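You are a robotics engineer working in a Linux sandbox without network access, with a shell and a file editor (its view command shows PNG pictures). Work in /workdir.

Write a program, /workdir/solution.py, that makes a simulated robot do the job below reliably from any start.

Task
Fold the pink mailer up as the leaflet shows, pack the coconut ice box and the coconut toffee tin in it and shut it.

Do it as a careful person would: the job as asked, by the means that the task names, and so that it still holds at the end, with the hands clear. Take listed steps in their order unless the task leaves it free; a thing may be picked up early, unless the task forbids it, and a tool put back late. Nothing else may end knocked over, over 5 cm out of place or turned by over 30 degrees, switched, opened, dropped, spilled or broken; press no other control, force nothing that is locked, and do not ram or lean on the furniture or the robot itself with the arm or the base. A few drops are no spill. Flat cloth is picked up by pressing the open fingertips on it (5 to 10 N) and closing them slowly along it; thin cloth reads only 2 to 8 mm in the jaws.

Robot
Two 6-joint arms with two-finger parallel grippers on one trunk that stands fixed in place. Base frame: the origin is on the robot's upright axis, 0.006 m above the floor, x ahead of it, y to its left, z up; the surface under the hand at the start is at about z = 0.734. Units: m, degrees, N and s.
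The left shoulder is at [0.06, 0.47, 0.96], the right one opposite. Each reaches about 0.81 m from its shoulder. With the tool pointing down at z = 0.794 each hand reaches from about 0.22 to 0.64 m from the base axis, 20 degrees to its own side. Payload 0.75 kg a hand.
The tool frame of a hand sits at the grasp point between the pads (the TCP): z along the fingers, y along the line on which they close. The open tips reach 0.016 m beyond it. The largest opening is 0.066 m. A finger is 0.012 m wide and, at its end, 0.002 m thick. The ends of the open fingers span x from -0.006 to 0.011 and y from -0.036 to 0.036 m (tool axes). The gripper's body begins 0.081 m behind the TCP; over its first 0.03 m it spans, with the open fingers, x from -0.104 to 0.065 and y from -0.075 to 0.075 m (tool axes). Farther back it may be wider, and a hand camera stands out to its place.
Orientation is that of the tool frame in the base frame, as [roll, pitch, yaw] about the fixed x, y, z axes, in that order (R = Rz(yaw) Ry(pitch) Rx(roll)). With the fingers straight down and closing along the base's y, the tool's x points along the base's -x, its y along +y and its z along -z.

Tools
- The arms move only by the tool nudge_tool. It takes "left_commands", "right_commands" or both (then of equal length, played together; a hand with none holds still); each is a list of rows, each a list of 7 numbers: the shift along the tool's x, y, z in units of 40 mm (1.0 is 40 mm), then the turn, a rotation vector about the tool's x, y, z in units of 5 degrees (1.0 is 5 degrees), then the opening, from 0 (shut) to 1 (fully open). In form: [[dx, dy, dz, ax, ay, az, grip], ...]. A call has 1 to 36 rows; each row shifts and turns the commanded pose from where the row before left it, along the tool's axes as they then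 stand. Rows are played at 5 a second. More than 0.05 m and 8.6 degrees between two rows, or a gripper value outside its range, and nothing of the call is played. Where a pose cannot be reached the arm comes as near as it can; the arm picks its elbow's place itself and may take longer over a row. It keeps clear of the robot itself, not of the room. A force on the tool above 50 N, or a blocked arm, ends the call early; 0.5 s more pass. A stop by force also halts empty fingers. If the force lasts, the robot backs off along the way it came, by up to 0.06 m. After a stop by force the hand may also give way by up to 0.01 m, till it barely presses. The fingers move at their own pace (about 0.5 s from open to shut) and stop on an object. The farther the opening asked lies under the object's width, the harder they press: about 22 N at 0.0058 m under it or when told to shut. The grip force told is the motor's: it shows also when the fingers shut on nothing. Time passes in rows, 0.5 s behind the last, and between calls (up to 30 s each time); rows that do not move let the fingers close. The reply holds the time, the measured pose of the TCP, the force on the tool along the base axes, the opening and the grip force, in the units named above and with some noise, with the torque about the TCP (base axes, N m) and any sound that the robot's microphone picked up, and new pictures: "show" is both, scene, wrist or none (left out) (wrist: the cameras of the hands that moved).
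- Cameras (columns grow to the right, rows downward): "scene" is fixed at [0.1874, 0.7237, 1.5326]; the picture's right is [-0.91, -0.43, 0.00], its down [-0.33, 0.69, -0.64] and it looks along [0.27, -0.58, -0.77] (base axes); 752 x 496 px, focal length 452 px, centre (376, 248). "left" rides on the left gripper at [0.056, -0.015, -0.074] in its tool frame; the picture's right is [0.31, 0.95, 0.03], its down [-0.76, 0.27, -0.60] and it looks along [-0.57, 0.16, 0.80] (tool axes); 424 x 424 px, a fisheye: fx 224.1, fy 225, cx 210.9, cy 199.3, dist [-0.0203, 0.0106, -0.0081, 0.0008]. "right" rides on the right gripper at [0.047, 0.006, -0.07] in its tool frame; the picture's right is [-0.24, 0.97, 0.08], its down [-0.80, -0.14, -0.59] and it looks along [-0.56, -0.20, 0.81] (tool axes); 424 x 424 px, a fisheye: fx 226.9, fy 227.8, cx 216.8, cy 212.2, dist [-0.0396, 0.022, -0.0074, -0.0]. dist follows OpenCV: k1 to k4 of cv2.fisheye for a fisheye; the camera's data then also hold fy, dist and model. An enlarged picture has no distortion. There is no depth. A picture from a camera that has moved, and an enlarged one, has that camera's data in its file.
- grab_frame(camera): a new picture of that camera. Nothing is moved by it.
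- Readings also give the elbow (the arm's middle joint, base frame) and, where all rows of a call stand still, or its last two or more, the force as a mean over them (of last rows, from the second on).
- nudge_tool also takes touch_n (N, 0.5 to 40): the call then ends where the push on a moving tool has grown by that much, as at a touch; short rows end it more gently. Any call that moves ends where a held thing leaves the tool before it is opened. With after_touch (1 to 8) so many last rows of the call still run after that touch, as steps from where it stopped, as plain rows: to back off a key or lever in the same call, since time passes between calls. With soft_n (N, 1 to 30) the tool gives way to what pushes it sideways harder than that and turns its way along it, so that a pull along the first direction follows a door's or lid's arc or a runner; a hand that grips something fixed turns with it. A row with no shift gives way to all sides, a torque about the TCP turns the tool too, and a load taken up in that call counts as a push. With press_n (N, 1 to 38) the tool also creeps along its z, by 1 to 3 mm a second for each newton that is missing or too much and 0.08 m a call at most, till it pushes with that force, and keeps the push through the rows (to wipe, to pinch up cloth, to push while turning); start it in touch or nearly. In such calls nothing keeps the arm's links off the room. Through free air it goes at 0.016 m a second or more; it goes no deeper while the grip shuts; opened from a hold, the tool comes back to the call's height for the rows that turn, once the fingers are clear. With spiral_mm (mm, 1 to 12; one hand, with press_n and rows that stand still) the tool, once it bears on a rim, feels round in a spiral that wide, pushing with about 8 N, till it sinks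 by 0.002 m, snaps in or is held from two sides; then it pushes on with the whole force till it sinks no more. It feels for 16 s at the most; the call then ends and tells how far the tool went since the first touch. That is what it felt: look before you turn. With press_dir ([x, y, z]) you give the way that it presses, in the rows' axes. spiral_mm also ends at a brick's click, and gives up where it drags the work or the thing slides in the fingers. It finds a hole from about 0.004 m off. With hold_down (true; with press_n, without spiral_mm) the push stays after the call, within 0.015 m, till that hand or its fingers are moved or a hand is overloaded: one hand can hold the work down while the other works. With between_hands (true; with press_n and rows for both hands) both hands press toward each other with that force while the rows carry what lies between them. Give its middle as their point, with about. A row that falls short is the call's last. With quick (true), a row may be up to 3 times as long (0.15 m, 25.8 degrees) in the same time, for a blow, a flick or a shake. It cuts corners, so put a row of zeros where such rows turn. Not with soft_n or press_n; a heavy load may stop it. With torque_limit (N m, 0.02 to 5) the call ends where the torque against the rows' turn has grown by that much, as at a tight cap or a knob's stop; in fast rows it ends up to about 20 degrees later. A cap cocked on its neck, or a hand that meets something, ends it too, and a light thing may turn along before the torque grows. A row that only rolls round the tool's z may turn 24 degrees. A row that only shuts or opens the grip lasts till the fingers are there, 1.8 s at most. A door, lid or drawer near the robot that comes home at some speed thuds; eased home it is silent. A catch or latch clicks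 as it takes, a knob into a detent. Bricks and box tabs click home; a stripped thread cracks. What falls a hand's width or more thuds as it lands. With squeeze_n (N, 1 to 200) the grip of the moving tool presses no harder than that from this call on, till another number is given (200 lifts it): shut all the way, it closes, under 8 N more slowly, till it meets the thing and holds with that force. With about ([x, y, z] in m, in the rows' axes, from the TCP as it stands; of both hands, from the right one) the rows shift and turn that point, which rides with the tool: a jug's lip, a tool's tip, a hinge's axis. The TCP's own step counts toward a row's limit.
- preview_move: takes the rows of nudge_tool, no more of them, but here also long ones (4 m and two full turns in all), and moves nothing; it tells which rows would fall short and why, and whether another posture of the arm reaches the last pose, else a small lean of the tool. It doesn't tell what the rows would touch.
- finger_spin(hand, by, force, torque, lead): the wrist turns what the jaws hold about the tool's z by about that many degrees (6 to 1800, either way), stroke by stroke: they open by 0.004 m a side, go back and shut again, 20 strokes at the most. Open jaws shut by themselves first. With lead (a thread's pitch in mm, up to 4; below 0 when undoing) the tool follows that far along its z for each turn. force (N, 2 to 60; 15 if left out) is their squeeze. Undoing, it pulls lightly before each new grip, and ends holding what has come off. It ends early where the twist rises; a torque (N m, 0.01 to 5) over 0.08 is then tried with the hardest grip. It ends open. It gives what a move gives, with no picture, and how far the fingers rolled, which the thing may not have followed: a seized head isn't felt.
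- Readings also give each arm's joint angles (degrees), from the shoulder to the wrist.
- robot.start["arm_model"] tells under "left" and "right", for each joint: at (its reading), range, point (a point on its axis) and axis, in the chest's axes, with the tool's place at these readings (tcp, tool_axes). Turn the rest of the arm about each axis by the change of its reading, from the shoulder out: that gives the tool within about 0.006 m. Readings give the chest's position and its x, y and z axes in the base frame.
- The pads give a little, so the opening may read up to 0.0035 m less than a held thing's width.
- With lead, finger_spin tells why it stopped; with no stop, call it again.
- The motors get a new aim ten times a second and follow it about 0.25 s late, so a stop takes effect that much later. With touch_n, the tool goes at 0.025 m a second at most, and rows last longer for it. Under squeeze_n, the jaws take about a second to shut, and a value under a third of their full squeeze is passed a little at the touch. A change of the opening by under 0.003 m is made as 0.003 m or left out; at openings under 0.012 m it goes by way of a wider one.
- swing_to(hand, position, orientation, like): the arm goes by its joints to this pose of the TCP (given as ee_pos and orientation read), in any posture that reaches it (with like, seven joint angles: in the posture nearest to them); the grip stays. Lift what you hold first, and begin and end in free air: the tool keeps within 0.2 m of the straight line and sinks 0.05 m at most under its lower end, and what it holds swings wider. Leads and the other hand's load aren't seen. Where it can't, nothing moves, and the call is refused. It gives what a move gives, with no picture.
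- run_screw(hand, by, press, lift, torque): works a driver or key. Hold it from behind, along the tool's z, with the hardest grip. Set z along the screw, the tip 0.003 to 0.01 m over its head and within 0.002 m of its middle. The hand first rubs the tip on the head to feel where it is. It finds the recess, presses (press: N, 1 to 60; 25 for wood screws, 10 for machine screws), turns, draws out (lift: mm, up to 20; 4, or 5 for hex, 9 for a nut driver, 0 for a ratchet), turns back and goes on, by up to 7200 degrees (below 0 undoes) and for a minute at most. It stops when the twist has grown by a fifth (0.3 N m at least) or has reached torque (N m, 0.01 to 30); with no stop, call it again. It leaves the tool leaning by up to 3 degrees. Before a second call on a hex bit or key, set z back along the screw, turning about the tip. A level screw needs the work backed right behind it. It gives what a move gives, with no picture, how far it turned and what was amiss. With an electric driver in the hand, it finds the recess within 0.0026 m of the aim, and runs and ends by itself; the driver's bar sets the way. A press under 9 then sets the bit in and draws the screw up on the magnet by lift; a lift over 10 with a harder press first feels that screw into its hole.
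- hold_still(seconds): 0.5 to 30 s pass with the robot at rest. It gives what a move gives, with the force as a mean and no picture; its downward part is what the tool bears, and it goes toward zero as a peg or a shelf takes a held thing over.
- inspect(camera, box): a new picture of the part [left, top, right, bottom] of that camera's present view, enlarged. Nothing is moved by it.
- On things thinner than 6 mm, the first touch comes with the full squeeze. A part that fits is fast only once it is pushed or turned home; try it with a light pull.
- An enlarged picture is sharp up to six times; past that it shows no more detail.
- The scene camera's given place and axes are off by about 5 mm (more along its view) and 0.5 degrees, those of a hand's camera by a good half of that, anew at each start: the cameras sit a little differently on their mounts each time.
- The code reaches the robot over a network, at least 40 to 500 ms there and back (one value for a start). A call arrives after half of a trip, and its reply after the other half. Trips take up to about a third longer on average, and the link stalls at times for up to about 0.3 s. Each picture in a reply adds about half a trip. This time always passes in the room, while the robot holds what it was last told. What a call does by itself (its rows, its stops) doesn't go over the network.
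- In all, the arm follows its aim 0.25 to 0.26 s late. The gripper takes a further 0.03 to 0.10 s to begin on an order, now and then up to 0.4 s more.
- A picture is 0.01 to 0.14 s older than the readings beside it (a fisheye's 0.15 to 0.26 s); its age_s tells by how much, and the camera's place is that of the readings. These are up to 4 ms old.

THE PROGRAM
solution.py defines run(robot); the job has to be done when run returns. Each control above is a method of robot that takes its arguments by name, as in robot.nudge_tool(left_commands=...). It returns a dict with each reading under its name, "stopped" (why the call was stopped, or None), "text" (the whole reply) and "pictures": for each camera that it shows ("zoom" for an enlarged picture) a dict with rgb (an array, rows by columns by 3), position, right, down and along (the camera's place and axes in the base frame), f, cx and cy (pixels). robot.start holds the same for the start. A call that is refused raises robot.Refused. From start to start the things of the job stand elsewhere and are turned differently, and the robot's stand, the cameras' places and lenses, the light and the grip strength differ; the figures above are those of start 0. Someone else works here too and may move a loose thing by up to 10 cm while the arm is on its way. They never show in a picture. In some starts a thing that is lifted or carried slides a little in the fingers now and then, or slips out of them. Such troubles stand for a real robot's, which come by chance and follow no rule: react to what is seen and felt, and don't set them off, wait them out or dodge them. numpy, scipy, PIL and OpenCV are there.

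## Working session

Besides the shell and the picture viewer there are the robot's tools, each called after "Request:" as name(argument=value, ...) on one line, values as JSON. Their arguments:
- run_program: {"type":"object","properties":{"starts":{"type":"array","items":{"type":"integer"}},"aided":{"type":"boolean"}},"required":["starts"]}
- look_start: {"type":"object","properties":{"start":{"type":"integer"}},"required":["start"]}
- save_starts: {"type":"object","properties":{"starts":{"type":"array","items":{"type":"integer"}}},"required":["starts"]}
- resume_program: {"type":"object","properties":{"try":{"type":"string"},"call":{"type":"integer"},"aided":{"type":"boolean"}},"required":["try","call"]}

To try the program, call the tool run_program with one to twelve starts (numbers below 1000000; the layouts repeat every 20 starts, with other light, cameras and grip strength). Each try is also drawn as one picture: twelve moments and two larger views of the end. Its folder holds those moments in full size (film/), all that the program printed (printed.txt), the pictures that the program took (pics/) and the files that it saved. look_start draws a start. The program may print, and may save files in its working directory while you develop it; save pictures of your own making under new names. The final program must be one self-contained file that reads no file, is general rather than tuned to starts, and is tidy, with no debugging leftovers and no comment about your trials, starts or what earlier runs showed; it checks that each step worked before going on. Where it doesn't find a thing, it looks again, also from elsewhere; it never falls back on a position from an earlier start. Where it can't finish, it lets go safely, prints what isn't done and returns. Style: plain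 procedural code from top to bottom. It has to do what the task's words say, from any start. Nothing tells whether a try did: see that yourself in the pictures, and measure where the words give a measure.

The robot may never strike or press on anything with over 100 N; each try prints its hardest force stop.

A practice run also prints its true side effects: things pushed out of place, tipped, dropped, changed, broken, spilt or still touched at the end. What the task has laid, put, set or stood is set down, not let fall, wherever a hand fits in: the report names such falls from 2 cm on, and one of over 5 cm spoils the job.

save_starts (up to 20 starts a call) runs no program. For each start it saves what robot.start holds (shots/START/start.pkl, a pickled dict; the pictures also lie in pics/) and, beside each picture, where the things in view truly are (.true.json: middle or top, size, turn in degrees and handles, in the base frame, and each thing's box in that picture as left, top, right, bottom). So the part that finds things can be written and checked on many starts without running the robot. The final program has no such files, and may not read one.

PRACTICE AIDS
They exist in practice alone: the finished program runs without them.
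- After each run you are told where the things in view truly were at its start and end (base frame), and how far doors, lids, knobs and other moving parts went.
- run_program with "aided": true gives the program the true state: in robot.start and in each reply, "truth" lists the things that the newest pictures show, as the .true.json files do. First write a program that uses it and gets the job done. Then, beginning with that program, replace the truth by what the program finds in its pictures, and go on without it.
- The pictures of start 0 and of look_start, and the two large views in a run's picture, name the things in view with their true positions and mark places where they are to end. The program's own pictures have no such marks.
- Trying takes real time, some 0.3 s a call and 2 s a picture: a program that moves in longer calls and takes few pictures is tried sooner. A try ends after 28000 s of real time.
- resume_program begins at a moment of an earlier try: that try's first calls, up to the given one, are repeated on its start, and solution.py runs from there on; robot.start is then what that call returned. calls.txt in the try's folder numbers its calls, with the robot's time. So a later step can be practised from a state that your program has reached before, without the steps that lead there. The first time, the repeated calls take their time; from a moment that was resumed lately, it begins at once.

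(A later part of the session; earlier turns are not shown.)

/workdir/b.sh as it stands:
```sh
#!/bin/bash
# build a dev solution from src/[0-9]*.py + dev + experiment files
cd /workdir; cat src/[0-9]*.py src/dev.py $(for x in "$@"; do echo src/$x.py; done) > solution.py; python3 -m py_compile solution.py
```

```bash
cd /workdir && cat src/55_look.py src/60_fold.py
```

```text
# ---------------------------------------------------------------- looking

SPOTS = np.array([(400, 180), (480, 0), (330, 330), (400, -180)])     # where a hand looks for things; y to its side
VIEWS = np.array([[-20, 0, 110, 45, 30, 70], [-20, 15, 125, 80, 35, 140], [-10, 45, 45, 45, 85, 115],
                  [15, 50, 45, -30, 85, 95], [15, 40, 45, -40, 100, -45], [15, 5, 120, -60, 30, -90],
                  [-15, 50, 40, 40, 90, -125], [-15, 20, 105, 50, 85, -20]], float)
LOOK = at((-60, 135, 180), lean(135, 27, 45), JAW)


def spots(hand):
    return [np.array([x, y * SIDES[hand], world['mailer'][2, 3]]) for x, y in SPOTS]


def survey(hand, point):
    """A picture from high above a point of the table."""
    away = arms[hand]['point'][0] - point
    toward = np.arctan2(away[1], away[0]) / RAD
    axes = lean(toward, np.clip((norm(away[:2]) - 370) / 9, 0, 38), toward - 90)
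    view = inv(world['mailer']) @ pose(point + 270 * axes[:, 2] / axes[2, 2], axes), JAW
    go_and_open(hand, view)
    return hand_picture(hand)


def solve_calibration():
    """Joint zeros and camera mounts that make all views agree on where the blank lies; gives what is left over."""
    spread = np.array([1.3, 0.5, 0.6, 3.2, 1.2, 3, 2, 2, 3.5, 0.25, 0.25, 0.25])

    def misfit(x):
        out = []
        for k, arm in enumerate(arms.values()):
            y = x[12 * k:12 * k + 12]
            out.append(y / spread)
            for view in arm['views']:
                camera = forward(arm, view['read'] + y[:6])[0] @ arm['camera'] @ offset(y[6:12])
                out.append(view['weight'] @ twist(np.eye(4), inv(camera) @ level_pose(x[24:]) @ inv(view['blank'])))
        return np.hstack(out)

    x = np.hstack([np.r_[arm['zero'], arm['mount']] for arm in arms.values()]
                  + [world['mailer'][:3, 3], heading(world['mailer'])])
    fit = least_squares(misfit, x, method='lm', xtol=1e-5, ftol=1e-4)
    for k, arm in enumerate(arms.values()):
        set_calibration(arm, fit.x[12 * k:12 * k + 12])
    world['mailer'] = level_pose(fit.x[24:])
    return fit.fun.std()


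def set_calibration(arm, values):
    arm.update(q=arm['q'] + values[:6] - arm['zero'], zero=values[:6], mount=values[6:])


def add_view(hand, picture, guess, reach, turns):
    """Add a view of the flat blank to the calibration, if the blank is found in it."""
    arm = arms[hand]
    blank = search_mailer(picture, guess, {}, reach, turns)
    blank, _, normal_matrix, count, share = fit_mailer(picture, blank, {}, (40, 40, 40, 9, 9, 9), {}, (20, 12, 8, 5, 4))
    if count < 100 or share < 0.6:
        return False
    blank = inv(picture['pose']) @ blank
    turn = blank[:3, :3]
    to_camera = np.block([[turn, skew(blank[:3, 3]) @ turn * RAD], [0 * turn, turn]])
    doubt = to_camera @ inv(normal_matrix) @ to_camera.T + np.diag([0.3, 0.3, 0.3, 0.08, 0.08, 0.08]) ** 2
    arm['views'].append(dict(read=arm['read'], blank=blank, weight=np.linalg.cholesky(inv(doubt)).T,
                             pink_level=picture['pink_level']))
    solve_calibration()
    return True


def find_blank():
    for hand in HANDS:
        for spot in spots(hand):
            if add_view(hand, survey(hand, spot), pose(spot), 250, range(-180, 180, 6)):
                return
        park(hand)
    raise RuntimeError('the flat mailer is not to be seen')


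def calibrate():
    """Find the flat mailer, and from many views of it how far each joint is from its reading."""
    for arm in arms.values():
        arm.update(views=[], pink_level=None)
        set_calibration(arm, np.zeros(12))
    world['mailer'] = pose((0, 0, ROUGH_TABLE))
    find_blank()
    for hand in sorted(HANDS, key=lambda hand: not arms[hand]['views']):
        arm = arms[hand]
        if not arm['views']:
            add_view(hand, survey(hand, world['mailer'][:3, 3]), world['mailer'], 70, range(-15, 16, 5))
        middle = apply(world['mailer'], (60, 0, 0)) - arm['point'][0]
        waist = min(np.arctan2(abs(middle[1]), middle[0]) / RAD, 54)
        for view in VIEWS:
            swing(hand, view + (waist, 0, 0, 0, 0, 0))
            add_view(hand, hand_picture(hand), world['mailer'], 50, range(-15, 16, 5))
        swing(hand, PARK)
        check(len(arm['views']) >= 6, f'the {hand} camera saw too little of the mailer')
        arm['pink_level'] = np.median([view['pink_level'] for view in arm['views']])
    check(solve_calibration() < 1.8, 'the views of the mailer disagree')


def locate(name):
    """Find the tray or a sweet: first where it was last seen, then all over the table."""
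    known = [world[thing]['top'] for thing in (name, 'tray') if thing in world]
    for spot in known + spots('right'):
        spot = np.r_[spot[:2], world['mailer'][2, 3] + (TRAY_RIM if name == 'tray' else TRAY_FLOOR + SWEET_HEIGHT)]
        thing = find_thing(survey('right', spot), name, spot, 220)
        if thing and thing['shown'] < 0.85:
            thing = find_thing(survey('right', thing['top']), name, thing['top'], 60)
        if thing:
            world[name] = thing
            return
    raise RuntimeError(f'the {name} is not to be seen')


def look(hand, *loose):
    """Measure where the mailer lies and give its folds; `loose` panels may be far from where they are expected."""
    for attempt in range(4):
        go_and_open(hand, sided(hand, shifted(LOOK, z=20 * attempt)))
        mailer, folds, count, share = track_mailer(hand_picture(hand), world['mailer'], world['folds'], loose, 125)
        if count > 60 and share > (0.6 if attempt else 0.75):
            moved, world['mailer'] = distance_to(mailer), mailer
            if moved < 45:
                return folds
        else:
            loose = [name for name in list(PANELS)[1:] if OTHER[hand] not in name]
    raise RuntimeError('the mailer does not look as expected')


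def glance(hand):
    """Correct the mailer's place by what a hand's camera sees from where it is."""
    slack = {name: 6 for name in world['folds']}
    mailer, _, _, count, share = fit_mailer(hand_picture(hand), world['mailer'], world['folds'], (4, 4, 0, 0, 0, 2),
                                            slack, (20, 14, 9, 6, 4))
    if count > 25 and share > 0.5:
        world['mailer'] = mailer


# ---------------------------------------------------------------- moving the mailer

def mailer_at(x, y, turn):
    return level_pose((x, y, world['mailer'][2, 3], turn))


def outside(name, points):
    """How far points are outside the rectangle round a thing, seen from above."""
    frame = inv(level_pose((*world[name]['top'], world[name]['turn'])))
    return (np.abs(apply(frame, points)) - apply(frame, world[name]['outline']).max(0))[..., :2].max(-1)


def free_place(x, y, turn, least_x):
    """The pose nearest to this one that the mailer can slide to without meeting the tray."""
    rim = folded(world['folds'])[:, 0]
    rim, options = rim[rim[:, 2] < 30], []
    for dx in np.linspace(0, least_x - x, 4):
        for dy in range(0, 137, 8):
            goal = mailer_at(x + dx, y + dy, turn)
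            way = [blend(world['mailer'], goal, share) for share in (0.4, 0.7, 1)]
            space = min(outside('tray', apply(m, rim)).min() for m in way)
            options.append((np.hypot(2 * dx, dy) + 30 * max(6 - space, 0), goal))
    return min(options, key=lambda option: option[0])[1]


def route_to(goal, waypoint, parts=4):
    """The way of a hand that holds the mailer at this waypoint and slides it to the goal."""
    return [(inv(world['mailer']) @ blend(world['mailer'], goal, k / parts) @ waypoint[0], waypoint[1])
            for k in range(1, parts + 1)]


def carry(goal, *hands):
    parts = int(distance_to(goal) / 8) + 1
    play({hand: [line_path(hand, [waypoint], 40)[-1] for waypoint in route_to(goal, here(hand), parts)]
          for hand in hands})
    world['mailer'] = goal


def slot_grip(way, tilt, aside=0.0, gap=58.0, z=0.0):
    """A corner of each fingertip in one of the floor's two left slots."""
    return at((0, 77.3 - 4 * way + aside, 2.2 + z), lean(90 * way, tilt, 180), gap)


def shift_blank(goal, aside):
    options = [(way, tilt) for tilt in (35, 42) for way in (1, -1)]
    way, tilt = min(options, key=lambda option: round(best_posture(
        'left', [slot_grip(*option, z=50), slot_grip(*option), *route_to(goal, slot_grip(*option))])[1]))
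    grip = slot_grip(way, tilt, aside)
    approach('left', shifted(grip, z=50), grip, *route_to(goal, grip))
    move('left', shifted(grip, z=12))
    move('left', shifted(grip, z=1), step=3)
    rows = pressing('left', (0, 0, -3), grip[1], 2)
    play({'left': rows + [(rows[-1][0], gap) for gap in (52, 46, 40, 29, 29)]})
    move('left', shifted(opened(grip, 29), z=6), step=2)
    if arms['left']['width'] > 32:
        carry(goal, 'left')
    move('left', shifted(opened(grip, 50), z=6), shifted(opened(grip, 50), z=6), shifted(grip, z=50))


# ---------------------------------------------------------------- folding

def pin(z):
    turn = max(5 - heading(world['mailer']), 0)
    return at((0, -140, BOARD + z), lean(turn - 90, 33, turn + 180), 56)


def pin_blank():
    """The right hand presses the right outer wall on the table."""
    approach('right', shifted(pin(90), v=-40), pin(0))
    move('right', pin(16), step=25)
    move('right', pin(0), step=4)
    play({'right': pressing('right', (0, 0, -9), 56)})


def unpin_blank():
    move('right', pin(2), pin(20), step=6)
    move('right', opened(shifted(pin(90), v=-80), JAW), step=25)


def ear_edge(end, angle, depth):
    point = on('left back ear', (82 * ENDS[end], 132.5 - depth, 0), {'left back ear': angle})
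    return at(point, lean(90, 15, 90), JAW, 1)


def ear_grip(end, wall, ear, gap=0.0, v=106):
    flat = at((86, v, BOARD / 2), lean(64, 90, 64), gap)
    return ended(end, carried(flat, 'left back ear', {'back': wall, 'left back ear': ear}))


def lift_ear(end):
    """A fingertip feels for the table, presses on the ear's cut edge and drags it upright."""
    start = ear_edge(end, 0, -7)
    approach('left', shifted(start, v=50, z=80), start, ear_edge(end, 90, 6))
    move('left', shifted(start, z=12), step=25)
    move('left', shifted(start, z=-4), step=3)
    table = missed('left', start)[2]
    move('left', shifted(start, z=table + 0.8), shifted(ear_edge(end, 0, 5), z=table + 0.8), step=3)
    move('left', *[ear_edge(end, angle, 6) for angle in range(10, 91, 10)], step=4)
    move('left', ear_edge(end, 70, -10), ear_edge(end, 45, -25), ear_edge(end, 45, -70), step=20)


def wall_flip(end):
    return [ear_grip(end, wall, np.interp(wall, (0, 40, 90, 125, 152), (55, 40, 0, -18, -41)))
            for wall in range(0, 161, 10)]


def grip_ear(end, wall, ear, *then):
    before = ear_grip(end, wall, ear, 44, 150)
    approach('left', shifted(before, v=50, z=50), before, *then)
    move('left', before, ear_grip(end, wall, ear, 44), ear_grip(end, wall, ear))
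    check(arms['left']['width'] > 1, 'the ear is not in the jaws')


def raise_wall(end, wall, ear):
    """Take the wall by its ear and fold it far enough over for it to spring back upright."""
    over = wall_flip(end)
    rest = over[int(max(wall + 5, 0) // 10):]
    grip_ear(end, wall, ear + 5, *rest[::3])
    move('left', *rest, step=6)
    wait(12)
    move('left', *over[:8:-1], step=6)
    check(arms['left']['width'] > 1, 'the ear slipped out of the jaws')


def release_ear(end):
    out = ear_grip(end, 90, 0, 30, 170)
    move('left', ear_grip(end, 90, 0, 30), out, opened(shifted(out, v=20, z=60), JAW), step=20)


def wall_grip(side, gap=0.0, back=0.0):
    axes = lean(90, 30, 180)
    return sided(side, at((-56.5, 38, 45) - back * axes[:, 2], axes, gap))


def grip_front_wall(side):
    approach(side, shifted(wall_grip(side, 50, 90), v=40 * SIDES[side]), wall_grip(side))
    move(side, wall_grip(side, 50, 35), step=25)
    move(side, wall_grip(side, 50), wall_grip(side), step=10)


def release_front_wall(side):
    move(side, wall_grip(side, 30), wall_grip(side, 30, 40), shifted(wall_grip(side, JAW, 90), v=60 * SIDES[side]),
         step=25)


def ear_push(side, end, angle):
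    """One fingertip on the outside of a standing ear; at the front the other finger backs the wall."""
    ear = 'left ' + end + ' ear'
    if end == 'back':
        return sided(side, at(on(ear, (88, 118, -3), {end: 88, ear: angle}), lean(110, 57, -70)))
    point = on(ear, (-83, 120, 0), {end: 90, ear: angle})
    behind = np.interp(angle, (100, 135), (73, 58.5))
    return sided(side, at(point, lean(90, 55, 0), max(behind + point[0], 0), 1))


def fold_ear(side, end, angle):
    sweep = [ear_push(side, end, a) for a in np.linspace(-30, angle, 12)]
    start, out = shifted(sweep[0], u=28 * ENDS[end]), 70 * SIDES[side]
    approach(side, shifted(start, v=out, z=30), *sweep[::4])
    move(side, start, step=25)
    move(side, *sweep, step=7)
    wait(5)
    move(side, *sweep[:7:-1], shifted(sweep[8], u=8 * ENDS[end], v=out, z=50), step=12)


def square_back_wall(side):
    """Folding its ears leans the back wall outward; a push behind the lid's wing stands it up again."""
    push, out = sided(side, at((72, 105, 120), lean(110, 57, -70))), 50 * SIDES[side]
    behind = shifted(push, u=88, z=-12)
    approach(side, shifted(push, u=-30, v=out), shifted(behind, v=out), behind, push)
    move(side, shifted(behind, v=out), behind, step=25)
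    move(side, push, push, push, push, step=8)
    move(side, shifted(push, u=12), shifted(push, u=12, v=out), shifted(push, u=-50, v=1.4 * out), step=20)


def tilted(side, waypoint, angle):
    """A waypoint taken along as this side of the mailer is tipped up."""
    s = SIDES[side]
    return pose((0, -214 * s, 0), rot((s, 0, 0), angle)) @ pose((0, 214 * s, 0)) @ waypoint[0], waypoint[1]


def side_axes(outward, forward):
    return rot((0, -1, 0), forward) @ lean(90, outward, 90)


def side_edge(side, angle):
    edge = on('left inner', (0, 214.3, 0), {'left outer': angle})
    return sided(side, at(edge + (0, 1, -np.interp(angle, (65, 90), (26, 19))), side_axes(24, 0)))


def side_push(side, roll, radius, outward, forward):
    """One fingertip on the inner wall, the other finger behind the outer wall."""
    top = min(0.8 * roll, 90)
    point = on('left inner', (0, 153.3 + radius, 0), {'left outer': 90, 'left top': top, 'left inner': roll - top})
    across, up = 86.5 - point[1], 65 - point[2]
    gap = across / cos(outward) if outward > 0 else across * cos(outward) - min(up, 25) * sin(outward)
    return sided(side, at(point, side_axes(outward, forward), gap, -1))


def raise_side(side):
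    other, s = OTHER[side], SIDES[side]
    rise = [side_edge(side, angle) for angle in (40, 52, 65, 78, 90)]
    approach(side, shifted(rise[0], v=60 * s, z=30), *rise, side_push(side, 180, 55, -11, 26))
    move(other, tilted(side, wall_grip(other), 11), step=6)
    move(side, shifted(rise[0], v=35 * s, z=-14), shifted(rise[0], v=22 * s, z=-14))
    play({other: line_path(other, [wall_grip(other)], 3.4), side: line_path(side, rise[:1], 2.6)})
    move(side, *rise[1:], step=8)


def bend_side(side):
    """Push the upright inner wall over until it lies level."""
    move(side, side_push(side, 30, 44, 22, 6), opened(side_push(side, 60, 46, 19, 12), JAW),
         opened(side_push(side, 90, 47, 16, 18), JAW), step=6)


def regain_side(side, folds):
    """Gather a side that has sprung half open again."""
    folds = {'left ' + panel: folds[side + ' ' + panel] for panel in ('outer', 'top', 'inner')}
    catch = sided(side, at(on('left inner', (0, 197, 0), folds), side_axes(30, 12), JAW, -1))
    level = opened(side_push(side, 100, 47, 16, 18), JAW)
    approach(side, shifted(catch, u=-20, v=40 * SIDES[side], z=50), catch, level, side_push(side, 180, 55, -11, 26))
    move(side, shifted(catch, v=8 * SIDES[side], z=15), catch, level, step=6)


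def roll_side(side):
    """Roll the inner wall over the ears and down; tells whether its tabs clicked into the floor's slots."""
    roll = [side_push(side, *key) for key in ((115, 50, 10, 22), (135, 54, 0, 26), (148, 57, -8, 26),
                                              (157, 57, -11, 26))]
    home = sided(side, at((0, 82, 13), side_axes(-11, 26)))
    wring = [sided(side, at((0, 81.5, z), side_axes(slant, 26))) for slant, z in ((-2, 21), (-10, 19), (-18, 16))]
    clicks = world['clicks']
    move(side, opened(roll[0], 62), *roll[1:], step=4)
    for attempt in range(7):
        move(side, home, step=3)
        if arms[side]['width'] < 6 or world['clicks'] > clicks:
            break
        if arms[side]['width'] < 12.5 + 0.5 * attempt:
            move(side, opened(home, 16), opened(wring[0], 16), wring[0], wring[0])
            move(side, *wring[1:], wring[2])        # the turning jaws draw the inner wall down into its slots
            if world['clicks'] > clicks:
                break
            move(side, opened(home, 22))
        elif arms[side]['width'] < 15:
            move(side, opened(home, 20), opened(home, 20))
        else:                                       # the tabs stick on the floor: take a deeper hold
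            move(side, roll[3], roll[2], roll[2], roll[3], step=4)
    out = opened(home, 35)
    move(side, opened(home, 14), out, shifted(out, u=-25, v=-8 * SIDES[side], z=80), step=12)
    return world['clicks'] > clicks


def seat_side(side):
    top = sided(side, at((0, 78, 67), lean(180, 22, 0)))
    move(side, shifted(top, u=-25, v=20 * SIDES[side], z=35), shifted(top, z=10))
    move(side, top, step=3)
    play({side: pressing(side, (0, 0, -25), 0)})
    move(side, top, shifted(top, z=20), shifted(top, u=-30, v=100 * SIDES[side], z=60))
```

```bash
cd /workdir && cat src/65_pack.py src/70_shut.py src/80_job.py
```

```text
# ---------------------------------------------------------------- packing

def packing_route(name, toward, tilt):
    """Waypoints from the grip on a sweet, round the lid's wing, to its place on the mailer's floor."""
    sweet, into_mailer = world[name], inv(world['mailer'])
    top = apply(into_mailer, sweet['top'])
    grip = at(top - (0, 0, 10), lean(toward, tilt, toward - 90))
    s = 1 if name == 'ice box' else -1
    outer_edge = sum(world[each]['width'] for each in SWEETS) / 2 + 7
    slant = 0.7 * outer_edge - 28                   # keeps the outer finger off the side wall
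    point = (2, outer_edge - sweet['width'], BOARD) + rot((1, 0, 0), slant) @ (0, sweet['width'] / 2, 9)
    point[1] *= s
    level, slanted = [side_axes(angle, min(abs(tilt), 28)) @ rot_z(0 if tilt > 0 else 180) for angle in (0, -slant * s)]
    clear = np.array([0.6 * top[0], min(top[1], -290), 68])
    return [grip, shifted(grip, z=30), shifted(grip, *0.5 * (clear - top)[:2], 45), at(clear, lean(0, 0, 150)),
            at((-20, -230, 60), level), at((-20, -150, 60), level), at((-20, -150, 110), level),
            at((-20, 12 * s, 110), level), at((0, 18 * s, 80), level), at(point + (0, -s, 14), slanted),
            at(point, slanted)]


def choose_grip(name):
    """The least awkward way to take a sweet: how awkward, the azimuth that the wrist leans toward, and its tilt."""
    sweet, options = world[name], []
    other = world[SWEETS[1 - SWEETS.index(name)]]
    rim = folded(world['folds'])[:, 0]
    lid = apply(world['mailer'], rim[rim[:, 2] > 70][::2])
    turn = sweet['turn'] - heading(world['mailer'])
    for tilt in (-16, 28, 40):
        placing = best_posture('right', packing_route(name, 0, tilt)[4:])[1]
        for toward in range(0, 360, 30) if name == 'toffee tin' else (turn, turn + 180):
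            route = packing_route(name, toward, tilt)
            fingers = apply(world['mailer'] @ route[0][0], [(3, 36, TIP), (3, -36, TIP)])
            space = norm(other['outline'][:, None, :2] - fingers[:, :2], axis=2).min()
            taking = best_posture('right', [shifted(route[0], z=70), *route[:5]], lid)[1]
            options.append((taking + placing + 0.08 * abs(tilt) + 0.5 * max(22 - space, 0), toward, tilt))
    return min(options)


def hover_over(name):
    """Bring the right hand over a sweet and measure the sweet from there; gives the route for packing it."""
    for _ in range(4):
        _, toward, tilt = choose_grip(name)
        route, expected = packing_route(name, toward, tilt), world[name]
        approach('right', shifted(route[0], z=70), *route[:5])
        on_tray = outside('tray', expected['top']) < 0
        near = np.r_[expected['top'][:2], world['mailer'][2, 3] + SWEET_HEIGHT + on_tray * TRAY_FLOOR]
        sweet = find_thing(hand_picture('right'), name, near, 110)
        check(sweet, f'the {name} is no longer where it was')
        world[name], turned = sweet, (sweet['turn'] - expected['turn'] + 90) % 180 - 90
        if norm(sweet['top'] - near) < 20 and abs(turned) < 10:
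            return packing_route(name, toward + turned, tilt)
    raise RuntimeError(f'the {name} does not stay in place')


def grip_sweet(name, route):
    wide = opened(route[0], min(world[name]['width'] + 12, JAW))
    move('right', shifted(wide, z=22))
    move('right', wide, step=5)
    check(missed('right', wide)[2] < 5, f'a finger landed on the {name}')
    move('right', route[0], route[0], squeeze_n=12)
    move('right', route[1], step=8)
    check(abs(arms['right']['width'] - world[name]['width']) < 7, f'the {name} is not in the jaws')


def set_down(waypoint):
    width = arms['right']['width']
    move('right', waypoint, step=3)
    loose = opened(waypoint, width + 8)
    move('right', loose, loose, loose)
    return loose


def move_sweet(name):
    """Carry a sweet into the mailer; it is taken back if the way is blocked."""
    route = hover_over(name)
    grip_sweet(name, route)
    for first, last in ((2, 6), (6, 9), (9, 10)):
        try:
            move('right', *route[first:last], step=18 if last < 10 else 8)
            check(norm(missed('right', route[last - 1])) < 12, f'the {name} met something on its way')
        except RuntimeError:
            nearest = min(range(1, last), key=lambda k: norm(missed('right', route[k])))
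            move('right', *route[min(nearest, 8):0:-1])
            set_down(route[0])
            raise
        check(arms['right']['width'] > 30, f'the {name} slipped out of the jaws')
    loose = set_down(route[-1])
    world[name]['top'] = apply(world['mailer'], loose[0][:3, 3])
    move('right', shifted(loose, v=-0.2 * loose[0][1, 3], z=25), step=8)
    move('right', *[opened(waypoint, loose[1]) for waypoint in route[-3:-5:-1]], step=12)
    move('right', shifted(opened(here('right'), JAW), u=-20, v=-100, z=40), step=25, squeeze_n=200)


# ---------------------------------------------------------------- shutting

def tuck_grip(side, angle, gap=0.0, v=46):
    flat = at((256, v, BOARD / 2), lean(90, 90, 90), gap)
    return sided(side, carried(flat, 'tuck', {'back': 89, 'tuck': angle}))


def crease_tuck(side):
    bend = [tuck_grip(side, angle) for angle in (0, 20, 40, 60, 80, 100, 118)]
    approach(side, tuck_grip(side, 0, 50, 150), *bend)
    move(side, tuck_grip(side, 0, 50, 80), step=25)
    move(side, tuck_grip(side, 0, 50), bend[0], step=10)
    move(side, *bend, step=6)
    move(side, *bend[:3:-1], tuck_grip(side, 62), step=6)
    move(side, tuck_grip(side, 62, 20), tuck_grip(side, 62, 20), tuck_grip(side, 62, 20, 170), step=20)


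def wing_push(side, angle):
    """One fingertip on the outside of the wing, the other finger behind the lid."""
    point = on('left wing', (173, 116, 0), {'back': 90, 'left wing': angle})
    behind = np.interp(angle, (118, 145), (78, 58.5))
    return sided(side, at(point, lean(90, 80, 0), max(behind - point[0], 0), -1))


def fold_wing(side, angle):
    sweep = [wing_push(side, a) for a in np.linspace(-20, angle, 12)]
    start, out = shifted(sweep[0], u=25), 80 * SIDES[side]
    approach(side, shifted(start, v=out, z=20), *sweep[::4])
    move(side, start, step=25)
    move(side, *sweep[:6], step=7)
    move(side, *sweep[6:], step=7)
    wait(5)
    move(side, *sweep[:6:-1], shifted(sweep[7], u=8, v=out, z=20), step=12)


def wall_top(side, z=67):
    return sided(side, at((0, 81, z), side_axes(38, 0)))


def pin_box(side):
    approach(side, shifted(wall_top(side, 110), v=70 * SIDES[side]), wall_top(side))
    move(side, wall_top(side, 77))
    move(side, wall_top(side, 66), step=3)
    play({side: pressing(side, (0, 0, -10), 0)})


def unpin_box(side):
    move(side, wall_top(side), wall_top(side, 80), shifted(wall_top(side, 120), v=90 * SIDES[side]))


def roof(lid, tuck, reach, forward, slack=0.0):
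    """One fingertip on the outside of the tuck flap, the other finger on the back of the lid."""
    point = on('tuck', (229.7 + reach, 0, 0), {'back': 90, 'lid': lid, 'tuck': tuck})
    gap = (reach * sin(tuck) + 1.5 - 1.5 * cos(tuck)) / cos(lid - forward)
    return at(point, lean(180, forward, 0), gap + slack, -1)


def lid_top(lid, forward):
    return at(on('lid', (202, 0, 0), {'back': 90, 'lid': lid}), lean(180, forward, 0), JAW, 1)


def shut_lid(hand, lid):
    """Pinch the tuck flap toward the lid, lead it in behind the front wall and press the lid home."""
    down = [roof(lid, tuck, reach, 0.55 * lid, slack) for tuck, reach, slack in
            ((40, 52, 30), (70, 44, 23), (90, 42, 22), (108, 42, 20), (108, 42, 2))]
    over = [roof(*key) for key in ((10, 108, 41, 5), (20, 109, 40, 10), (30, 110, 38, 16), (40, 112, 37, 22),
                                   (55, 116, 35, 33), (68, 114, 33, 40)) if key[0] > lid]
    home = [lid_top(70, 25), lid_top(80, 25), lid_top(91, 20)]
    approach(hand, shifted(down[0], u=-30, v=110 * SIDES[hand], z=25), *down, *over, *home)
    move(hand, shifted(down[0], z=15), step=25)
    move(hand, *down, step=7)
    move(hand, *over[:-1], step=7)
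    move(hand, over[-1], step=5)
    move(hand, *home, step=5)
    play({hand: pressing(hand, (0, 0, -10), JAW)})
    wait(10)
    move(hand, home[-1], shifted(home[-1], z=15), step=3)
    move(hand, shifted(home[-1], z=70), shifted(home[-1], v=150 * SIDES[hand], z=90), step=25)


# ---------------------------------------------------------------- holding the mailer

def let_go(hand):
    hold, arms[hand]['hold'] = arms[hand]['hold'], None
    if hold == 'blank':
        unpin_blank()
    elif hold == 'front wall':
        release_front_wall(hand)
    elif hold == 'side wall':
        unpin_box(hand)


def hold_blank(*loose):
    """The right hand holds the mailer down; gives the folds as the left camera then sees them."""
    before = world['mailer']
    if not arms['right']['hold']:
        pin_blank()
        arms['right']['hold'] = 'blank'
    folds = look('left', *loose)
    check(distance_to(before) < 22, 'the mailer has moved')
    return folds


def hold_front_wall(side):
    other = OTHER[side]
    if arms[side]['hold'] != 'front wall':
        if arms[other]['hold'] == 'front wall':
            let_go(other)
        look(side)
        grip_front_wall(side)
        arms[side]['hold'] = 'front wall'
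        let_go(other)
    check(1 < arms[side]['width'] < 4.5, 'the front wall is not in the jaws')


def slide_to(side, *place):
    """Slide the mailer by its front wall to where the hands can do the next step, and keep hold of it."""
    hold_front_wall(side)
    goal = free_place(*place)
    if distance_to(goal) > 8:
        carry(goal, side)
        hold_front_wall(side)


# ---------------------------------------------------------------- the steps of the job

def find_tray():
    locate('tray')
    park('right')


def lay_out_blank():
    look('left')
    farthest = world.setdefault('free up to', apply(world['mailer'], RIM)[..., 0].max())
    goal = free_place(np.clip(farthest - 310, 298, 350), 110, -3, 295)
    for aside in (0, -2, 2, 0, -3.5, 3.5):
        if distance_to(goal) < 25:
            return
        shift_blank(goal, aside)
        look('left')
    check(distance_to(goal) < 25, 'the flat mailer does not come along')


def stand_wall(end):
    ear = 'left ' + end + ' ear'
    for _ in range(6):
        folds = look('left', end, ear)
        world['folds'].update({name: folds[name] * (abs(folds[name]) > 8) for name in (end, ear)})
        if folds[end] > 70:
            world['folds'].update({end: 88, ear: 0})
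            return
        if not arms['right']['hold']:
            if not any(world['folds'].values()):
                lay_out_blank()
            folds = hold_blank(end, ear)
        if folds[end] + folds[ear] < 28:
            lift_ear(end)
            world['folds'][ear] = 42
        else:
            raise_wall(end, world['folds'][end], folds[ear])
            world['folds'].update({end: 88, ear: 0})
            release_ear(end)
    raise RuntimeError(f'the {end} wall does not stand')


def make_room_in_front():
    """Draw the mailer away from the robot by the back wall's ear."""
    let_go('right')
    goal = free_place(425, 100, -17, 395)
    for _ in range(4):
        folds = look('left', 'left back ear')
        if distance_to(goal) < 24:
            return
        grip = ear_grip('back', 90, 0)
        grip_ear('back', folds['back'], folds['left back ear'], *route_to(goal, grip))
        move('left', grip)
        carry(goal, 'left')
        release_ear('back')
    raise RuntimeError('the mailer does not come along')


def turn_in_ear(side, end):
    ear = side + ' ' + end + ' ear'
    if side == 'right':
        slide_to('left', 385, 70, 4, 362)
    else:
        if not arms['right']['hold'] or end == 'front':
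            slide_to('left', 392, 70, 2, 372)
            let_go('left')
            look('left')
        hold_blank()
    if side == 'right':
        look('right', ear)
    fold_ear(side, end, 168 if end == 'back' else 160)
    world['folds'][ear] = 92
    check(look(side, ear)[ear] > 70, f'the {ear} sprang back')


def straighten_back_wall():
    hold_front_wall('left')
    square_back_wall('right')
    check(look('right')['back'] > 78, 'the back wall leans outward')


def lock_side(side):
    panels = [side + ' ' + name for name in ('outer', 'top', 'inner')]
    hold_front_wall(OTHER[side])
    folds = look(side, *panels)
    if sum(folds[name] for name in panels) < 100:
        raise_side(side)
        world['folds'].update(zip(panels, (84, 9, 7)))
        goal = free_place(385, 60, 3, 350)
        if distance_to(goal) > 20:
            carry(goal, *HANDS)
            glance(side)
        bend_side(side)
    else:
        regain_side(side, folds)
    world['folds'].update(zip(panels, (55, 45, 55)))
    check(roll_side(side), f'the {side} tabs did not click home')
    world['folds'].update(zip(panels, (90, 85, 95)))
    check(look(side, *panels)[panels[0]] > 82, f'the {side} wall sprang open')


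def press_side_home(side):
    hold_front_wall(OTHER[side])
    seat_side(side)
    check(look(side, side + ' outer')[side + ' outer'] > 82, f'the {side} wall sprang open')


def stand_by_tray():
    slide_to('right', 345, 52, 5, 325)
    let_go('right')
    park('left')


def is_packed(name):
    return np.all(np.abs(apply(inv(world['mailer']), world[name]['outline'])[:, :2]) < (59, 78))


def pack(name):
    for thing in ('tray', *SWEETS[SWEETS.index(name):]):
        locate(thing)
    look('right')
    if not is_packed(name):
        move_sweet(name)
        look('right')
        locate(name)
    check(is_packed(name), f'the {name} is not in the mailer')


def bend_tuck():
    slide_to('left', 390, 80, 5, 360)
    if look('right', 'tuck')['tuck'] < 40:
        crease_tuck('right')
    world['folds']['tuck'] = 58
    check(look('right', 'tuck')['tuck'] > 40, 'the tuck flap sprang back')


def turn_in_wing(side):
    wing = side + ' wing'
    hold_front_wall(OTHER[side])
    look(side, wing)
    fold_wing(side, 164)
    world['folds'][wing] = 90
    check(look(side, wing)[wing] > 65, f'the {wing} sprang back')


def shut_mailer():
    let_go('right')
    look('right', 'lid', 'tuck')
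    pin_box('right')
    arms['right']['hold'] = 'side wall'
    lid = look('left', 'lid', 'tuck')['lid']
    shut_lid('left', np.clip(lid, 0, 50) * (lid > 10))
    world['folds'].update(lid=90, tuck=90)
    let_go('right')
    for hand in HANDS:
        folds = look(hand, 'lid', 'tuck', hand + ' wing')
        check(folds['back'] + folds['lid'] > 175 and min(folds['tuck'], folds[hand + ' wing']) > 75, 'the lid is ajar')


STEPS = (('find the mailer', calibrate),
         ('find the tray', find_tray),
         ('stand the back wall up', stand_wall, 'back'),
         ('make room for the front wall', make_room_in_front),
         ('stand the front wall up', stand_wall, 'front'),
         ('fold the left front ear in', turn_in_ear, 'left', 'front'),
         ('fold the left back ear in', turn_in_ear, 'left', 'back'),
         ('fold the right front ear in', turn_in_ear, 'right', 'front'),
         ('fold the right back ear in', turn_in_ear, 'right', 'back'),
         ('straighten the back wall', straighten_back_wall),
         ('fold the right walls', lock_side, 'right'),
         ('press the right walls home', press_side_home, 'right'),
         ('fold the left walls', lock_side, 'left'),
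         ('press the left walls home', press_side_home, 'left'),
         ('set the mailer ready for packing', stand_by_tray),
         ('pack the coconut ice box', pack, 'ice box'),
         ('pack the coconut toffee tin', pack, 'toffee tin'),
         ('fold the tuck flap', bend_tuck),
         ('fold the right wing in', turn_in_wing, 'right'),
         ('fold the left wing in', turn_in_wing, 'left'),
         ('shut the lid', shut_mailer))


def carry_out(title, step, *arguments):
    """Do a step; after a mishap both hands let go and it is begun anew. Tells whether it got done."""
    for _ in range(4):
        try:
            step(*arguments)
            return True
        except (RuntimeError, world['robot'].Refused) as trouble:
            print(f'Trouble at "{title}": {trouble}.')
            for hand in sorted(HANDS, key=lambda hand: arms[hand]['hold'] is not None):
                withdraw(hand)
    return False


def start_up(robot):
    world.update(robot=robot, folds={}, clicks=0)
    for hand in HANDS:
        arms[hand] = make_arm(robot.start, hand)
        arms[hand]['camera'] = inv(read_pose(robot.start, hand)) @ told_camera(robot.start['pictures'][hand])
    take_readings(robot.start)
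    for hand in HANDS:
        swing(hand, PARK)


def run(robot):
    done = 0
    try:
        start_up(robot)
        while done < len(STEPS) and carry_out(*STEPS[done]):
            done += 1
        for hand in HANDS:
            park(hand)
    except (RuntimeError, robot.Refused) as trouble:
        print(f'Stopped: {trouble}.')
    if done < len(STEPS):
        print('Not done: ' + '; '.join(step[0] for step in STEPS[done:]) + '.')
    else:
        print('The mailer is folded, packed and shut.')
```

```bash
cd /workdir && cat src/dev.py src/x1.py T P
```

```text
# ======== dev only
import pickle, time, copy, glob, types, traceback, os
np.set_printoptions(precision=1,suppress=True,linewidth=220)
DEV=dict(n=0,tag='',tr={},log=None)
def log(*a):
    if DEV['log'] is None: print(*a)
    else: print(*a,file=DEV['log'],flush=True)
NAMES={'front wall':'front','back wall':'back','tuck flap':'tuck','lid':'lid'}
for _s in SIDES: NAMES.update({_s+' outer wall':_s+' outer',_s+' inner wall':_s+' inner',_s+' wall top':_s+' top',_s+' lid wing':_s+' wing',_s+' front ear':_s+' front ear',_s+' back ear':_s+' back ear'})
def short(n): return n if ' ' not in n else ''.join(w[0] for w in n.split()).upper()
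def fmt(f): return ' '.join(f'{short(k)}={f[k]:.0f}' for k in PANELS if k in f and abs(f[k])>.4)
def note_truth(r):
    if 'truth' not in r: return
    t={x['name'].replace('pink mailer ',''):x for x in r['truth']};DEV['fresh']=list(t);DEV.setdefault('things',{}).update(t)
    f={NAMES[k]:v['now'] for k,v in t.items() if k in NAMES};DEV['tr'].update(f);m=t.get('pink mailer')
    if m: DEV['M']=pose(1000*np.array(m['centre'])-[0,0,1.5],rot_z(m['yaw']+90))
    s=f"{m and (m['centre'],m['yaw']+90,m['tilt'])} {fmt(f)}"
    if s!=DEV.get('last'): log('      T',DEV['n'],s)
    DEV['last']=s
def tipat(hand,finger=0,plan=False):
    a=arms[hand];X=forward(a,a['q'])[0] if plan else true_tool(hand)
    return apply(inv(world['mailer'])@X,(3,finger*a['width']/2,TIP))
def snap():
    if DEV['log']: pickle.dump((arms,{a:b for a,b in world.items() if a not in('robot','scene')},{a:b for a,b in world.get('scene',{}).items() if np.size(b)<20},DEV['tr'],DEV.get('M')),open(f"st/{DEV['n']}.pkl",'wb'))
def wrap(robot):
    DEV['log']=open('log.txt','w');os.makedirs('st',exist_ok=True)
    def mk(name):
        def f(**k):
            if name not in('nudge_tool','swing_to'): snap()
            r=getattr(robot,name)(**k);DEV['n']+=1
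            if name in('grab_frame','inspect'):
                note_truth(r);snap()
            elif name!='preview_move':
                extra=[l for l in r['text'].split('\n') if not l.startswith(('left_','right_','clock','chest','left joints','right joints','stops so far'))]
                if extra and name=='nudge_tool' or r['stopped'] or 'heard' in r['text']: log('   !',DEV['n'],str(extra)[:230])
            return r
        return f
    return types.SimpleNamespace(start=robot.start,Refused=robot.Refused,**{n:mk(n) for n in('nudge_tool','swing_to','grab_frame','inspect','hold_still','preview_move')})
def resume(robot,run,n):
    r=wrap(robot);d=glob.glob(f'/workdir/runs/{run}*')[0]
    a,w,sc,DEV['tr'],DEV['M']=pickle.load(open(f'{d}/st/{n}.pkl','rb'));arms.update(a);world.update(w,robot=r,scene=sc);DEV['n']=n
    return r
_play=play
def play(paths,**o):
    snap()
    try: _play(paths,**o)
    finally:
      r=world['reply']
      for h in paths:
        if 'mailer' in world and not DEV.get('quiet'): log(DEV['n'],f"{r['clock']:.0f}s",[f.name for f in traceback.extract_stack() if f.name not in('play','move')][-1],h[0],tipat(h,plan=True),'err',tipat(h)-tipat(h,plan=True),'F',(world['mailer'][:3,:3].T@r[h+'_contact_force']).round().astype(int),f"w{arms[h]['width']:.1f}",arms[h]['read'].round().astype(int))
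    who=[f.name for f in traceback.extract_stack() if f.name not in('play','move')][-1]
    if who in SHOTS: h=list(paths)[-1];shot(tipat(h),250)
    if who=='move_sweet' and arms['right']['gap']==0: hand_picture('right')
def shot(p=(0,0,30),size=260):
    c=world['scene'];p=p if world['mailer'][0,3] else (400,100,0);X=apply(inv(told_camera(c))@world['mailer'],p);u,v=np.clip(project(c,X),0,(752,496));s=size/X[2]*c['f']/2
    return world['robot'].inspect(camera='scene',box=[float(x) for x in(max(0,u-s*1.5),max(0,v-s),min(752,u+s*1.5),min(496,v+s))])['pictures']['zoom']
_run,_hp,_co,_tm,_ft,_gl,_wait=run,hand_picture,carry_out,track_mailer,find_thing,glance,wait
SHOTS={'raise_side','bend_side','regain_side','roll_side','shut_lid','move_sweet','set_down'}
def main(robot):
    world['scene']=robot.start['pictures']['scene'];_run(wrap(robot))
def from_step(robot,r,n,first,last=99):
    resume(robot,r,n)
    for s in STEPS[first:last]:
        if not carry_out(*s): break
def run(robot):
    try: main(robot)
    except Exception as e: log('ABORT',repr(e),[(f.name,f.lineno) for f in traceback.extract_tb(e.__traceback__)][-5:]);shot()
def carry_out(title,step,*a):
    def f(*a):
        snap();log('STEP',[s[0] for s in STEPS].index(title),'at',DEV['n'],title)
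        try: step(*a)
        except Exception as e: log('TROUBLE',DEV['n'],repr(e),[f.name for f in traceback.extract_tb(e.__traceback__)][1:5]);shot((0,0,60),400);raise
        if step is calibrate:
            for x in arms.values(): log('  cal',len(x['views']),x['zero'],x['mount'])
            if 'M' in DEV: world['M0']=world['mailer']@inv(DEV['M'])
            log('CAL',twist(DEV.get('M',np.eye(4)),world['mailer']),round(solve_calibration(),2))
    return _co(title,f,*a)
def wait(s):
    _wait(s)
    if s>=5: shot((0,0,60),330)
def off(m): return twist(world['M0']@DEV['M'],m)[[0,1,5]] if 'M0' in world else ''
def track_mailer(p,m,f,loose,r):
    o=_tm(p,m,f,loose,r)
    if DEV['log']: log('LOOK',DEV['n'],np.r_[o[0][:2,3],heading(o[0])],'moved',twist(m,o[0])[[0,1,5]],'off',off(o[0]),o[2],round(o[3],2),' '.join(f'{short(k)}={o[1][k]:.0f}' for k in {'back',*loose}))
    return o
def glance(h):
    m=world['mailer'];hand_picture(OTHER[h]);shot();_gl(h);log('GLANCE',DEV['n'],'before',off(m),'after',off(world['mailer']),'moved',twist(m,world['mailer'])[[0,1,5]])
def find_thing(p,n,*a):
    r=_ft(p,n,*a)
    if DEV['log']: log('FIND',DEV['n'],n,r and f"{r['top']} in mailer {apply(inv(world['mailer']),r['top'])[:2]} turn {(r['turn']-heading(world['mailer'])+90)%180-90:.0f} w {r['width']:.1f} q {r['shown']:.2f}")
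    return r
def hand_picture(hand):
    p=_hp(hand);os.makedirs('hp',exist_ok=True);fresh=DEV.get('fresh',[]);who=[f.name for f in traceback.extract_stack()]
    pickle.dump(dict(pic={k:v for k,v in p.items() if k not in('maps','votes','usable','light')},hand=hand,who=who[-7:],things=DEV.get('things'),fresh=fresh,tr=DEV['tr'],M=DEV.get('M'),tool={h:true_tool(h) for h in HANDS},width={h:arms[h]['width'] for h in HANDS},world={a:b for a,b in world.items() if a not in('robot','scene','reply')},panels=()),open(f"hp/{DEV['n']:03d}.pkl",'wb'))
    return p
def main(robot):
    robot=resume(robot,'040_start22',232);F=world['folds']
    for s in('right','left'):
        raise_side(s);F[s+' outer']=90
        if s=='right': carry(free_place(385,60,3),*HANDS)
        roll_side(s);F.update({s+' top':80,s+' inner':100});look(s,s+' outer',s+' inner');seat_side(s);look(s)
        if s=='right': release_front_wall('left');look('right');grip_front_wall('right');look('left')
    carry(free_place(350,65,5),'right');release_front_wall('right');swing('left',PARK)
    for n in SWEETS: look('right');pack(n)
    look('right');look('left');grip_front_wall('left');carry(free_place(390,80,5),'left');look('right')
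    crease_tuck('right');F['tuck']=60;look('right','tuck');fold_wing('right',162);F['right wing']=90;look('right','right wing')
    release_front_wall('left');look('right');grip_front_wall('right');look('left');fold_wing('left',162);F['left wing']=90;look('left','left wing')
    release_front_wall('right');look('right');pin_box('right');look('left');shut_lid('left');unpin_box('right');F.update(lid=90,tuck=90);look('left','lid');look('right','lid')
#!/usr/bin/env python3
# T start from to [run]: compact log; truth lines show only what changed
import sys,glob,re
a=sys.argv;d=sorted(glob.glob(f'/workdir/runs/{a[4] if len(a)>4 else ""}*_start{a[1]}'))[-1];lo,hi=int(a[2]),int(a[3]);n=0;st={};pose=None
import os;only=os.environ.get('O')
for l in open(d+'/log.txt'):
    l=re.sub(r'\s+',' ',l).replace('[ ','[').replace(' ]',']').strip();m=re.match(r'(?:T |! |LOOK |FIND |STEP \d+ at )?(\d+) ',l)
    if m: n=int(m.group(1))
    if l.startswith('T '):
        p=re.search(r'\(\[(.*?)\], (.*?), (.*?)\)',l);o=''
        if p:
            q=[round(1000*float(x)) for x in p.group(1).split(',')][:2]+[round(float(p.group(2))),round(float(p.group(3)))]
            if pose is None or max(abs(x-y) for x,y in zip(q,pose))>1: o=f'@{q[0]},{q[1]},{q[2]}'+(f' tilt{q[3]}' if q[3] else '');pose=q
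        for k,v in re.findall(r'(\w+)=(-?\d+)',l):
            if abs(st.get(k,0)-int(v))>2: o+=f' {k}={v}';st[k]=int(v)
        l=f'  T{n} {o}' if o else ''
    elif l.startswith('LOOK') and not os.environ.get('K'): l=''
    else:
        m=re.match(r'(\d+) \d+s (\w+) (\w) \[(.*?)\] err \[(.*?)\] F \[(.*?)\] (w\S+) (.*)',l)
        if m:
            f=lambda s:' '.join(str(round(float(x))) for x in s.split());big=max(abs(float(x)) for x in m.group(5).split())>3.5
            l=f'{m.group(1)} {m.group(2)} {m.group(3)} [{f(m.group(4))}] e[{f(m.group(5))}] F[{m.group(6)}] {m.group(7)}'+(' '+m.group(8) if os.environ.get('J') else '')
            if only and not big: l=''
    if l and lo<=n<=hi: print(l[:170])
#!/bin/bash
# P run_start from to [cols width kind]: montage of the pictures taken in calls from..to
cd /workdir; python3 - "$@" <<'E'
import sys,glob,re;sys.path.insert(0,'my');from mm import montage
a=sys.argv;d=glob.glob('runs/'+a[1])[0];kind=a[6] if len(a)>6 else 'zoom'
calls=[int(re.match(r'\s*(\d+)',l).group(1)) for l in open(d+'/calls.txt') if re.search('inspect|grab_frame',l)]
f=sorted(x for x in glob.glob(d+'/pics/*.png') if not x.split('/')[-1].startswith('000'));calls=calls[-len(f):]
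s=[(c,x) for c,x in zip(calls,f) if int(a[2])<=c<=int(a[3]) and re.search(kind,x.split('/')[-1])];print([c for c,x in s])
montage([x for c,x in s],'my/a.png',int(a[4]) if len(a)>4 else 4,int(a[5]) if len(a)>5 else 380)
E
```

```bash
cd /workdir && ./b.sh && echo ok
```

```text
ok
```

Request:
run_program(starts=[23,26], aided=true)

```text
start 23: the program ran to its end; ended at 986 s after 573 calls; force stops 0; side effects: coconut toffee tin was let fall 3 cm into its place; picture: runs/043_start23/film.png
truly, at the start (base frame, m): pink mailer middle [0.318, 0.143, 0.738], turned -70.0 degrees; coconut ice box middle [0.49, -0.18, 0.751], turned 14.0 degrees; pink mailer inside top [0.321, 0.144, 0.739], turned -70.0 degrees; coconut toffee tin middle [0.458, -0.097, 0.75], turned 123.0 degrees; pink mailer right inner wall middle [0.38, -0.031, 0.738], turned to 0.0 degrees (shut 90.0, open 0.0); black sweets tray middle [0.465, -0.15, 0.742], turned -166.0 degrees; pink mailer right wall top middle [0.368, 0.002, 0.738], turned to 0.0 degrees (shut 90.0, open 0.0); pink mailer left lid wing middle [0.45, 0.291, 0.738], turned to 0.0 degrees (shut 90.0, open 0.0); pink mailer left back ear middle [0.364, 0.271, 0.738], turned to 0.0 degrees (shut 90.0, open 0.0); pink mailer right front ear middle [0.272, 0.015, 0.738], turned to -0.0 degrees (shut 90.0, open 0.0); pink mailer right outer wall middle [0.356, 0.035, 0.738], turned to -0.0 degrees (shut 90.0, open 0.0); pink mailer lid middle [0.482, 0.202, 0.738], turned to -0.0 degrees (shut 90.0, open 0.0); pink mailer back wall middle [0.401, 0.173, 0.738], turned to -0.0 degrees (shut 90.0, open 0.0); pink mailer tuck flap middle [0.56, 0.23, 0.738], turned to -0.0 degrees (shut 90.0,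 open 0.0); mailer leaflet middle [0.688, 0.31, 0.869], turned -82.0 degrees; pink mailer left outer wall middle [0.279, 0.251, 0.738], turned to -0.0 degrees (shut 90.0, open 0.0)
truly, at the end (base frame, m): pink mailer inside top [0.404, 0.085, 0.739], turned -86.0 degrees; pink mailer left wall top middle [0.394, 0.164, 0.801], turned to 87.0 degrees (shut 90.0, open 0.0); pink mailer left outer wall middle [0.394, 0.168, 0.77], turned to 89.6 degrees (shut 90.0, open 0.0); pink mailer left inner wall middle [0.394, 0.161, 0.77], turned to 92.3 degrees (shut 90.0, open 0.0); pink mailer left lid wing middle [0.396, 0.154, 0.776], turned to 94.9 degrees (shut 90.0, open 0.0); mailer leaflet middle [0.688, 0.311, 0.869], turned -82.0 degrees
truly, parts that move: pink mailer right inner wall turns from 90 (shut) to 0 (open) degrees: 0 at the start, 0 to 114 on the way, 89.8 at the end; pink mailer right wall top turns from 90 (shut) to 0 (open) degrees: 0 at the start, -0.1 to 93.5 on the way, 89.5 at the end; pink mailer left lid wing turns from 90 (shut) to 0 (open) degrees: 0 at the start, 0 to 161.5 on the way, 94.9 at the end; pink mailer left back ear turns from 90 (shut) to 0 (open) degrees: 0 at the start, -36 to 156.8 on the way, 89.5 at the end; pink mailer right front ear turns from 90 (shut) to 0 (open) degrees: -0 at the start, -24.1 to 161.9 on the way, 89.5 at the end; pink mailer right outer wall turns from 90 (shut) to 0 (open) degrees: -0 at the start, -3.2 to 90.5 on the way, 89.6 at the end; pink mailer lid turns from 90 (shut) to 0 (open) degrees: -0 at the start, -2.7 to 91.3 on the way, 91.3 at the end; pink mailer back wall turns from 90 (shut) to 0 (open) degrees: -0 at the start, -0.2 to 146.4 on the way, 91 at the end
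The mailer is folded, packed and shut.

start 26: the program ran to its end; ended at 1381 s after 716 calls; force stops 2, the hardest at 50 N; side effects: none; picture: runs/043_start26/film.png
truly, at the start (base frame, m): pink mailer middle [0.385, 0.248, 0.748], turned -92.0 degrees; coconut ice box middle [0.538, -0.087, 0.761], turned -14.0 degrees; pink mailer inside top [0.389, 0.248, 0.75], turned -92.0 degrees; coconut toffee tin middle [0.46, -0.033, 0.76], turned 105.0 degrees; pink mailer right inner wall middle [0.377, 0.064, 0.748], turned to 0.0 degrees (shut 90.0, open 0.0); pink mailer right wall top middle [0.379, 0.099, 0.748], turned to 0.0 degrees (shut 90.0, open 0.0); pink mailer front wall middle [0.297, 0.252, 0.748], turned to 0.0 degrees (shut 90.0, open 0.0); pink mailer left front ear middle [0.302, 0.357, 0.748], turned to -0.0 degrees (shut 90.0, open 0.0); pink mailer right front ear middle [0.294, 0.147, 0.748], turned to -0.0 degrees (shut 90.0, open 0.0); pink mailer left outer wall middle [0.389, 0.363, 0.748], turned to -0.0 degrees (shut 90.0, open 0.0); pink mailer right outer wall middle [0.38, 0.133, 0.748], turned to -0.0 degrees (shut 90.0, open 0.0); pink mailer left wall top middle [0.391, 0.398, 0.748], turned to 0.0 degrees (shut 90.0, open 0.0); pink mailer back wall middle [0.473, 0.245, 0.748], turned to -0.0 degrees (shut 90.0, open 0.0); pink mailer left back ear middle [0.476, 0.35, 0.748], turned to 0.0 degrees (shut 90.0, open 0.0); black sweets tray middle [0.507, -0.068, 0.753], turned -133.0 degrees; pink mailer left inner wall middle [0.392, 0.432, 0.748], turned to 0.0 degrees (shut 90.0, open 0.0)
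truly, at the end (base frame, m): pink mailer middle [0.376, 0.107, 0.748], turned -88.0 degrees; coconut ice box middle [0.538, -0.088, 0.761], turned -14.0 degrees; pink mailer inside top [0.38, 0.107, 0.75], turned -88.0 degrees; coconut toffee tin middle [0.46, -0.033, 0.76], turned 106.0 degrees; pink mailer left lid wing middle [0.427, 0.204, 0.867], turned to 0.1 degrees (shut 90.0, open 0.0); pink mailer left inner wall middle [0.373, 0.207, 0.822], turned to 72.5 degrees (shut 90.0, open 0.0); pink mailer left wall top middle [0.372, 0.232, 0.8], turned to 21.3 degrees (shut 90.0, open 0.0); pink mailer tuck flap middle [0.428, 0.109, 0.949], turned to 1.4 degrees (shut 90.0, open 0.0); pink mailer left outer wall middle [0.373, 0.211, 0.773], turned to 50.6 degrees (shut 90.0, open 0.0); pink mailer left front ear middle [0.342, 0.186, 0.778], turned to 90.9 degrees (shut 90.0, open 0.0); pink mailer left back ear middle [0.404, 0.188, 0.778], turned to 91.0 degrees (shut 90.0, open 0.0); pink mailer lid middle [0.431, 0.109, 0.866], turned to 0.2 degrees (shut 90.0, open 0.0)
truly, parts that move: pink mailer right inner wall turns from 90 (shut) to 0 (open) degrees: 0 at the start, 0 to 111.5 on the way, 89.1 at the end; pink mailer right wall top turns from 90 (shut) to 0 (open) degrees: 0 at the start, 0 to 98.3 on the way, 90.2 at the end; pink mailer front wall turns from 90 (shut) to 0 (open) degrees: 0 at the start, 0 to 150.7 on the way, 91 at the end; pink mailer left front ear turns from 90 (shut) to 0 (open) degrees: -0 at the start, -40.3 to 165 on the way, 90.9 at the end; pink mailer right front ear turns from 90 (shut) to 0 (open) degrees: -0 at the start, -37.7 to 160.9 on the way, 89.5 at the end; pink mailer left outer wall turns from 90 (shut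) to 0 (open) degrees: -0 at the start, -0 to 90.5 on the way, 50.6 at the end; pink mailer right outer wall turns from 90 (shut) to 0 (open) degrees: -0 at the start, -1.1 to 90.5 on the way, 89.6 at the end; pink mailer left wall top turns from 90 (shut) to 0 (open) degrees: 0 at the start, 0 to 98.6 on the way, 21.3 at the end
Trouble at "fold the right walls": the right tabs did not click home.
Trouble at "fold the right walls": the right tabs did not click home.
Trouble at "fold the right walls": the right tabs did not click home.
Trouble at "fold the left walls": an arm was stopped on its way.
Trouble at "fold the left walls": the left tabs did not click home.
Trouble at "fold the left walls": an arm was stopped on its way.
Trouble at "fold the left walls": an arm was stopped on its way.
Not done: fold the left walls; press the left walls home; set the mailer ready for packing; pack the coconut ice box; pack the coconut toffee tin; fold the tuck flap; fold the right wing in; fold the left wing in; shut the lid.
```

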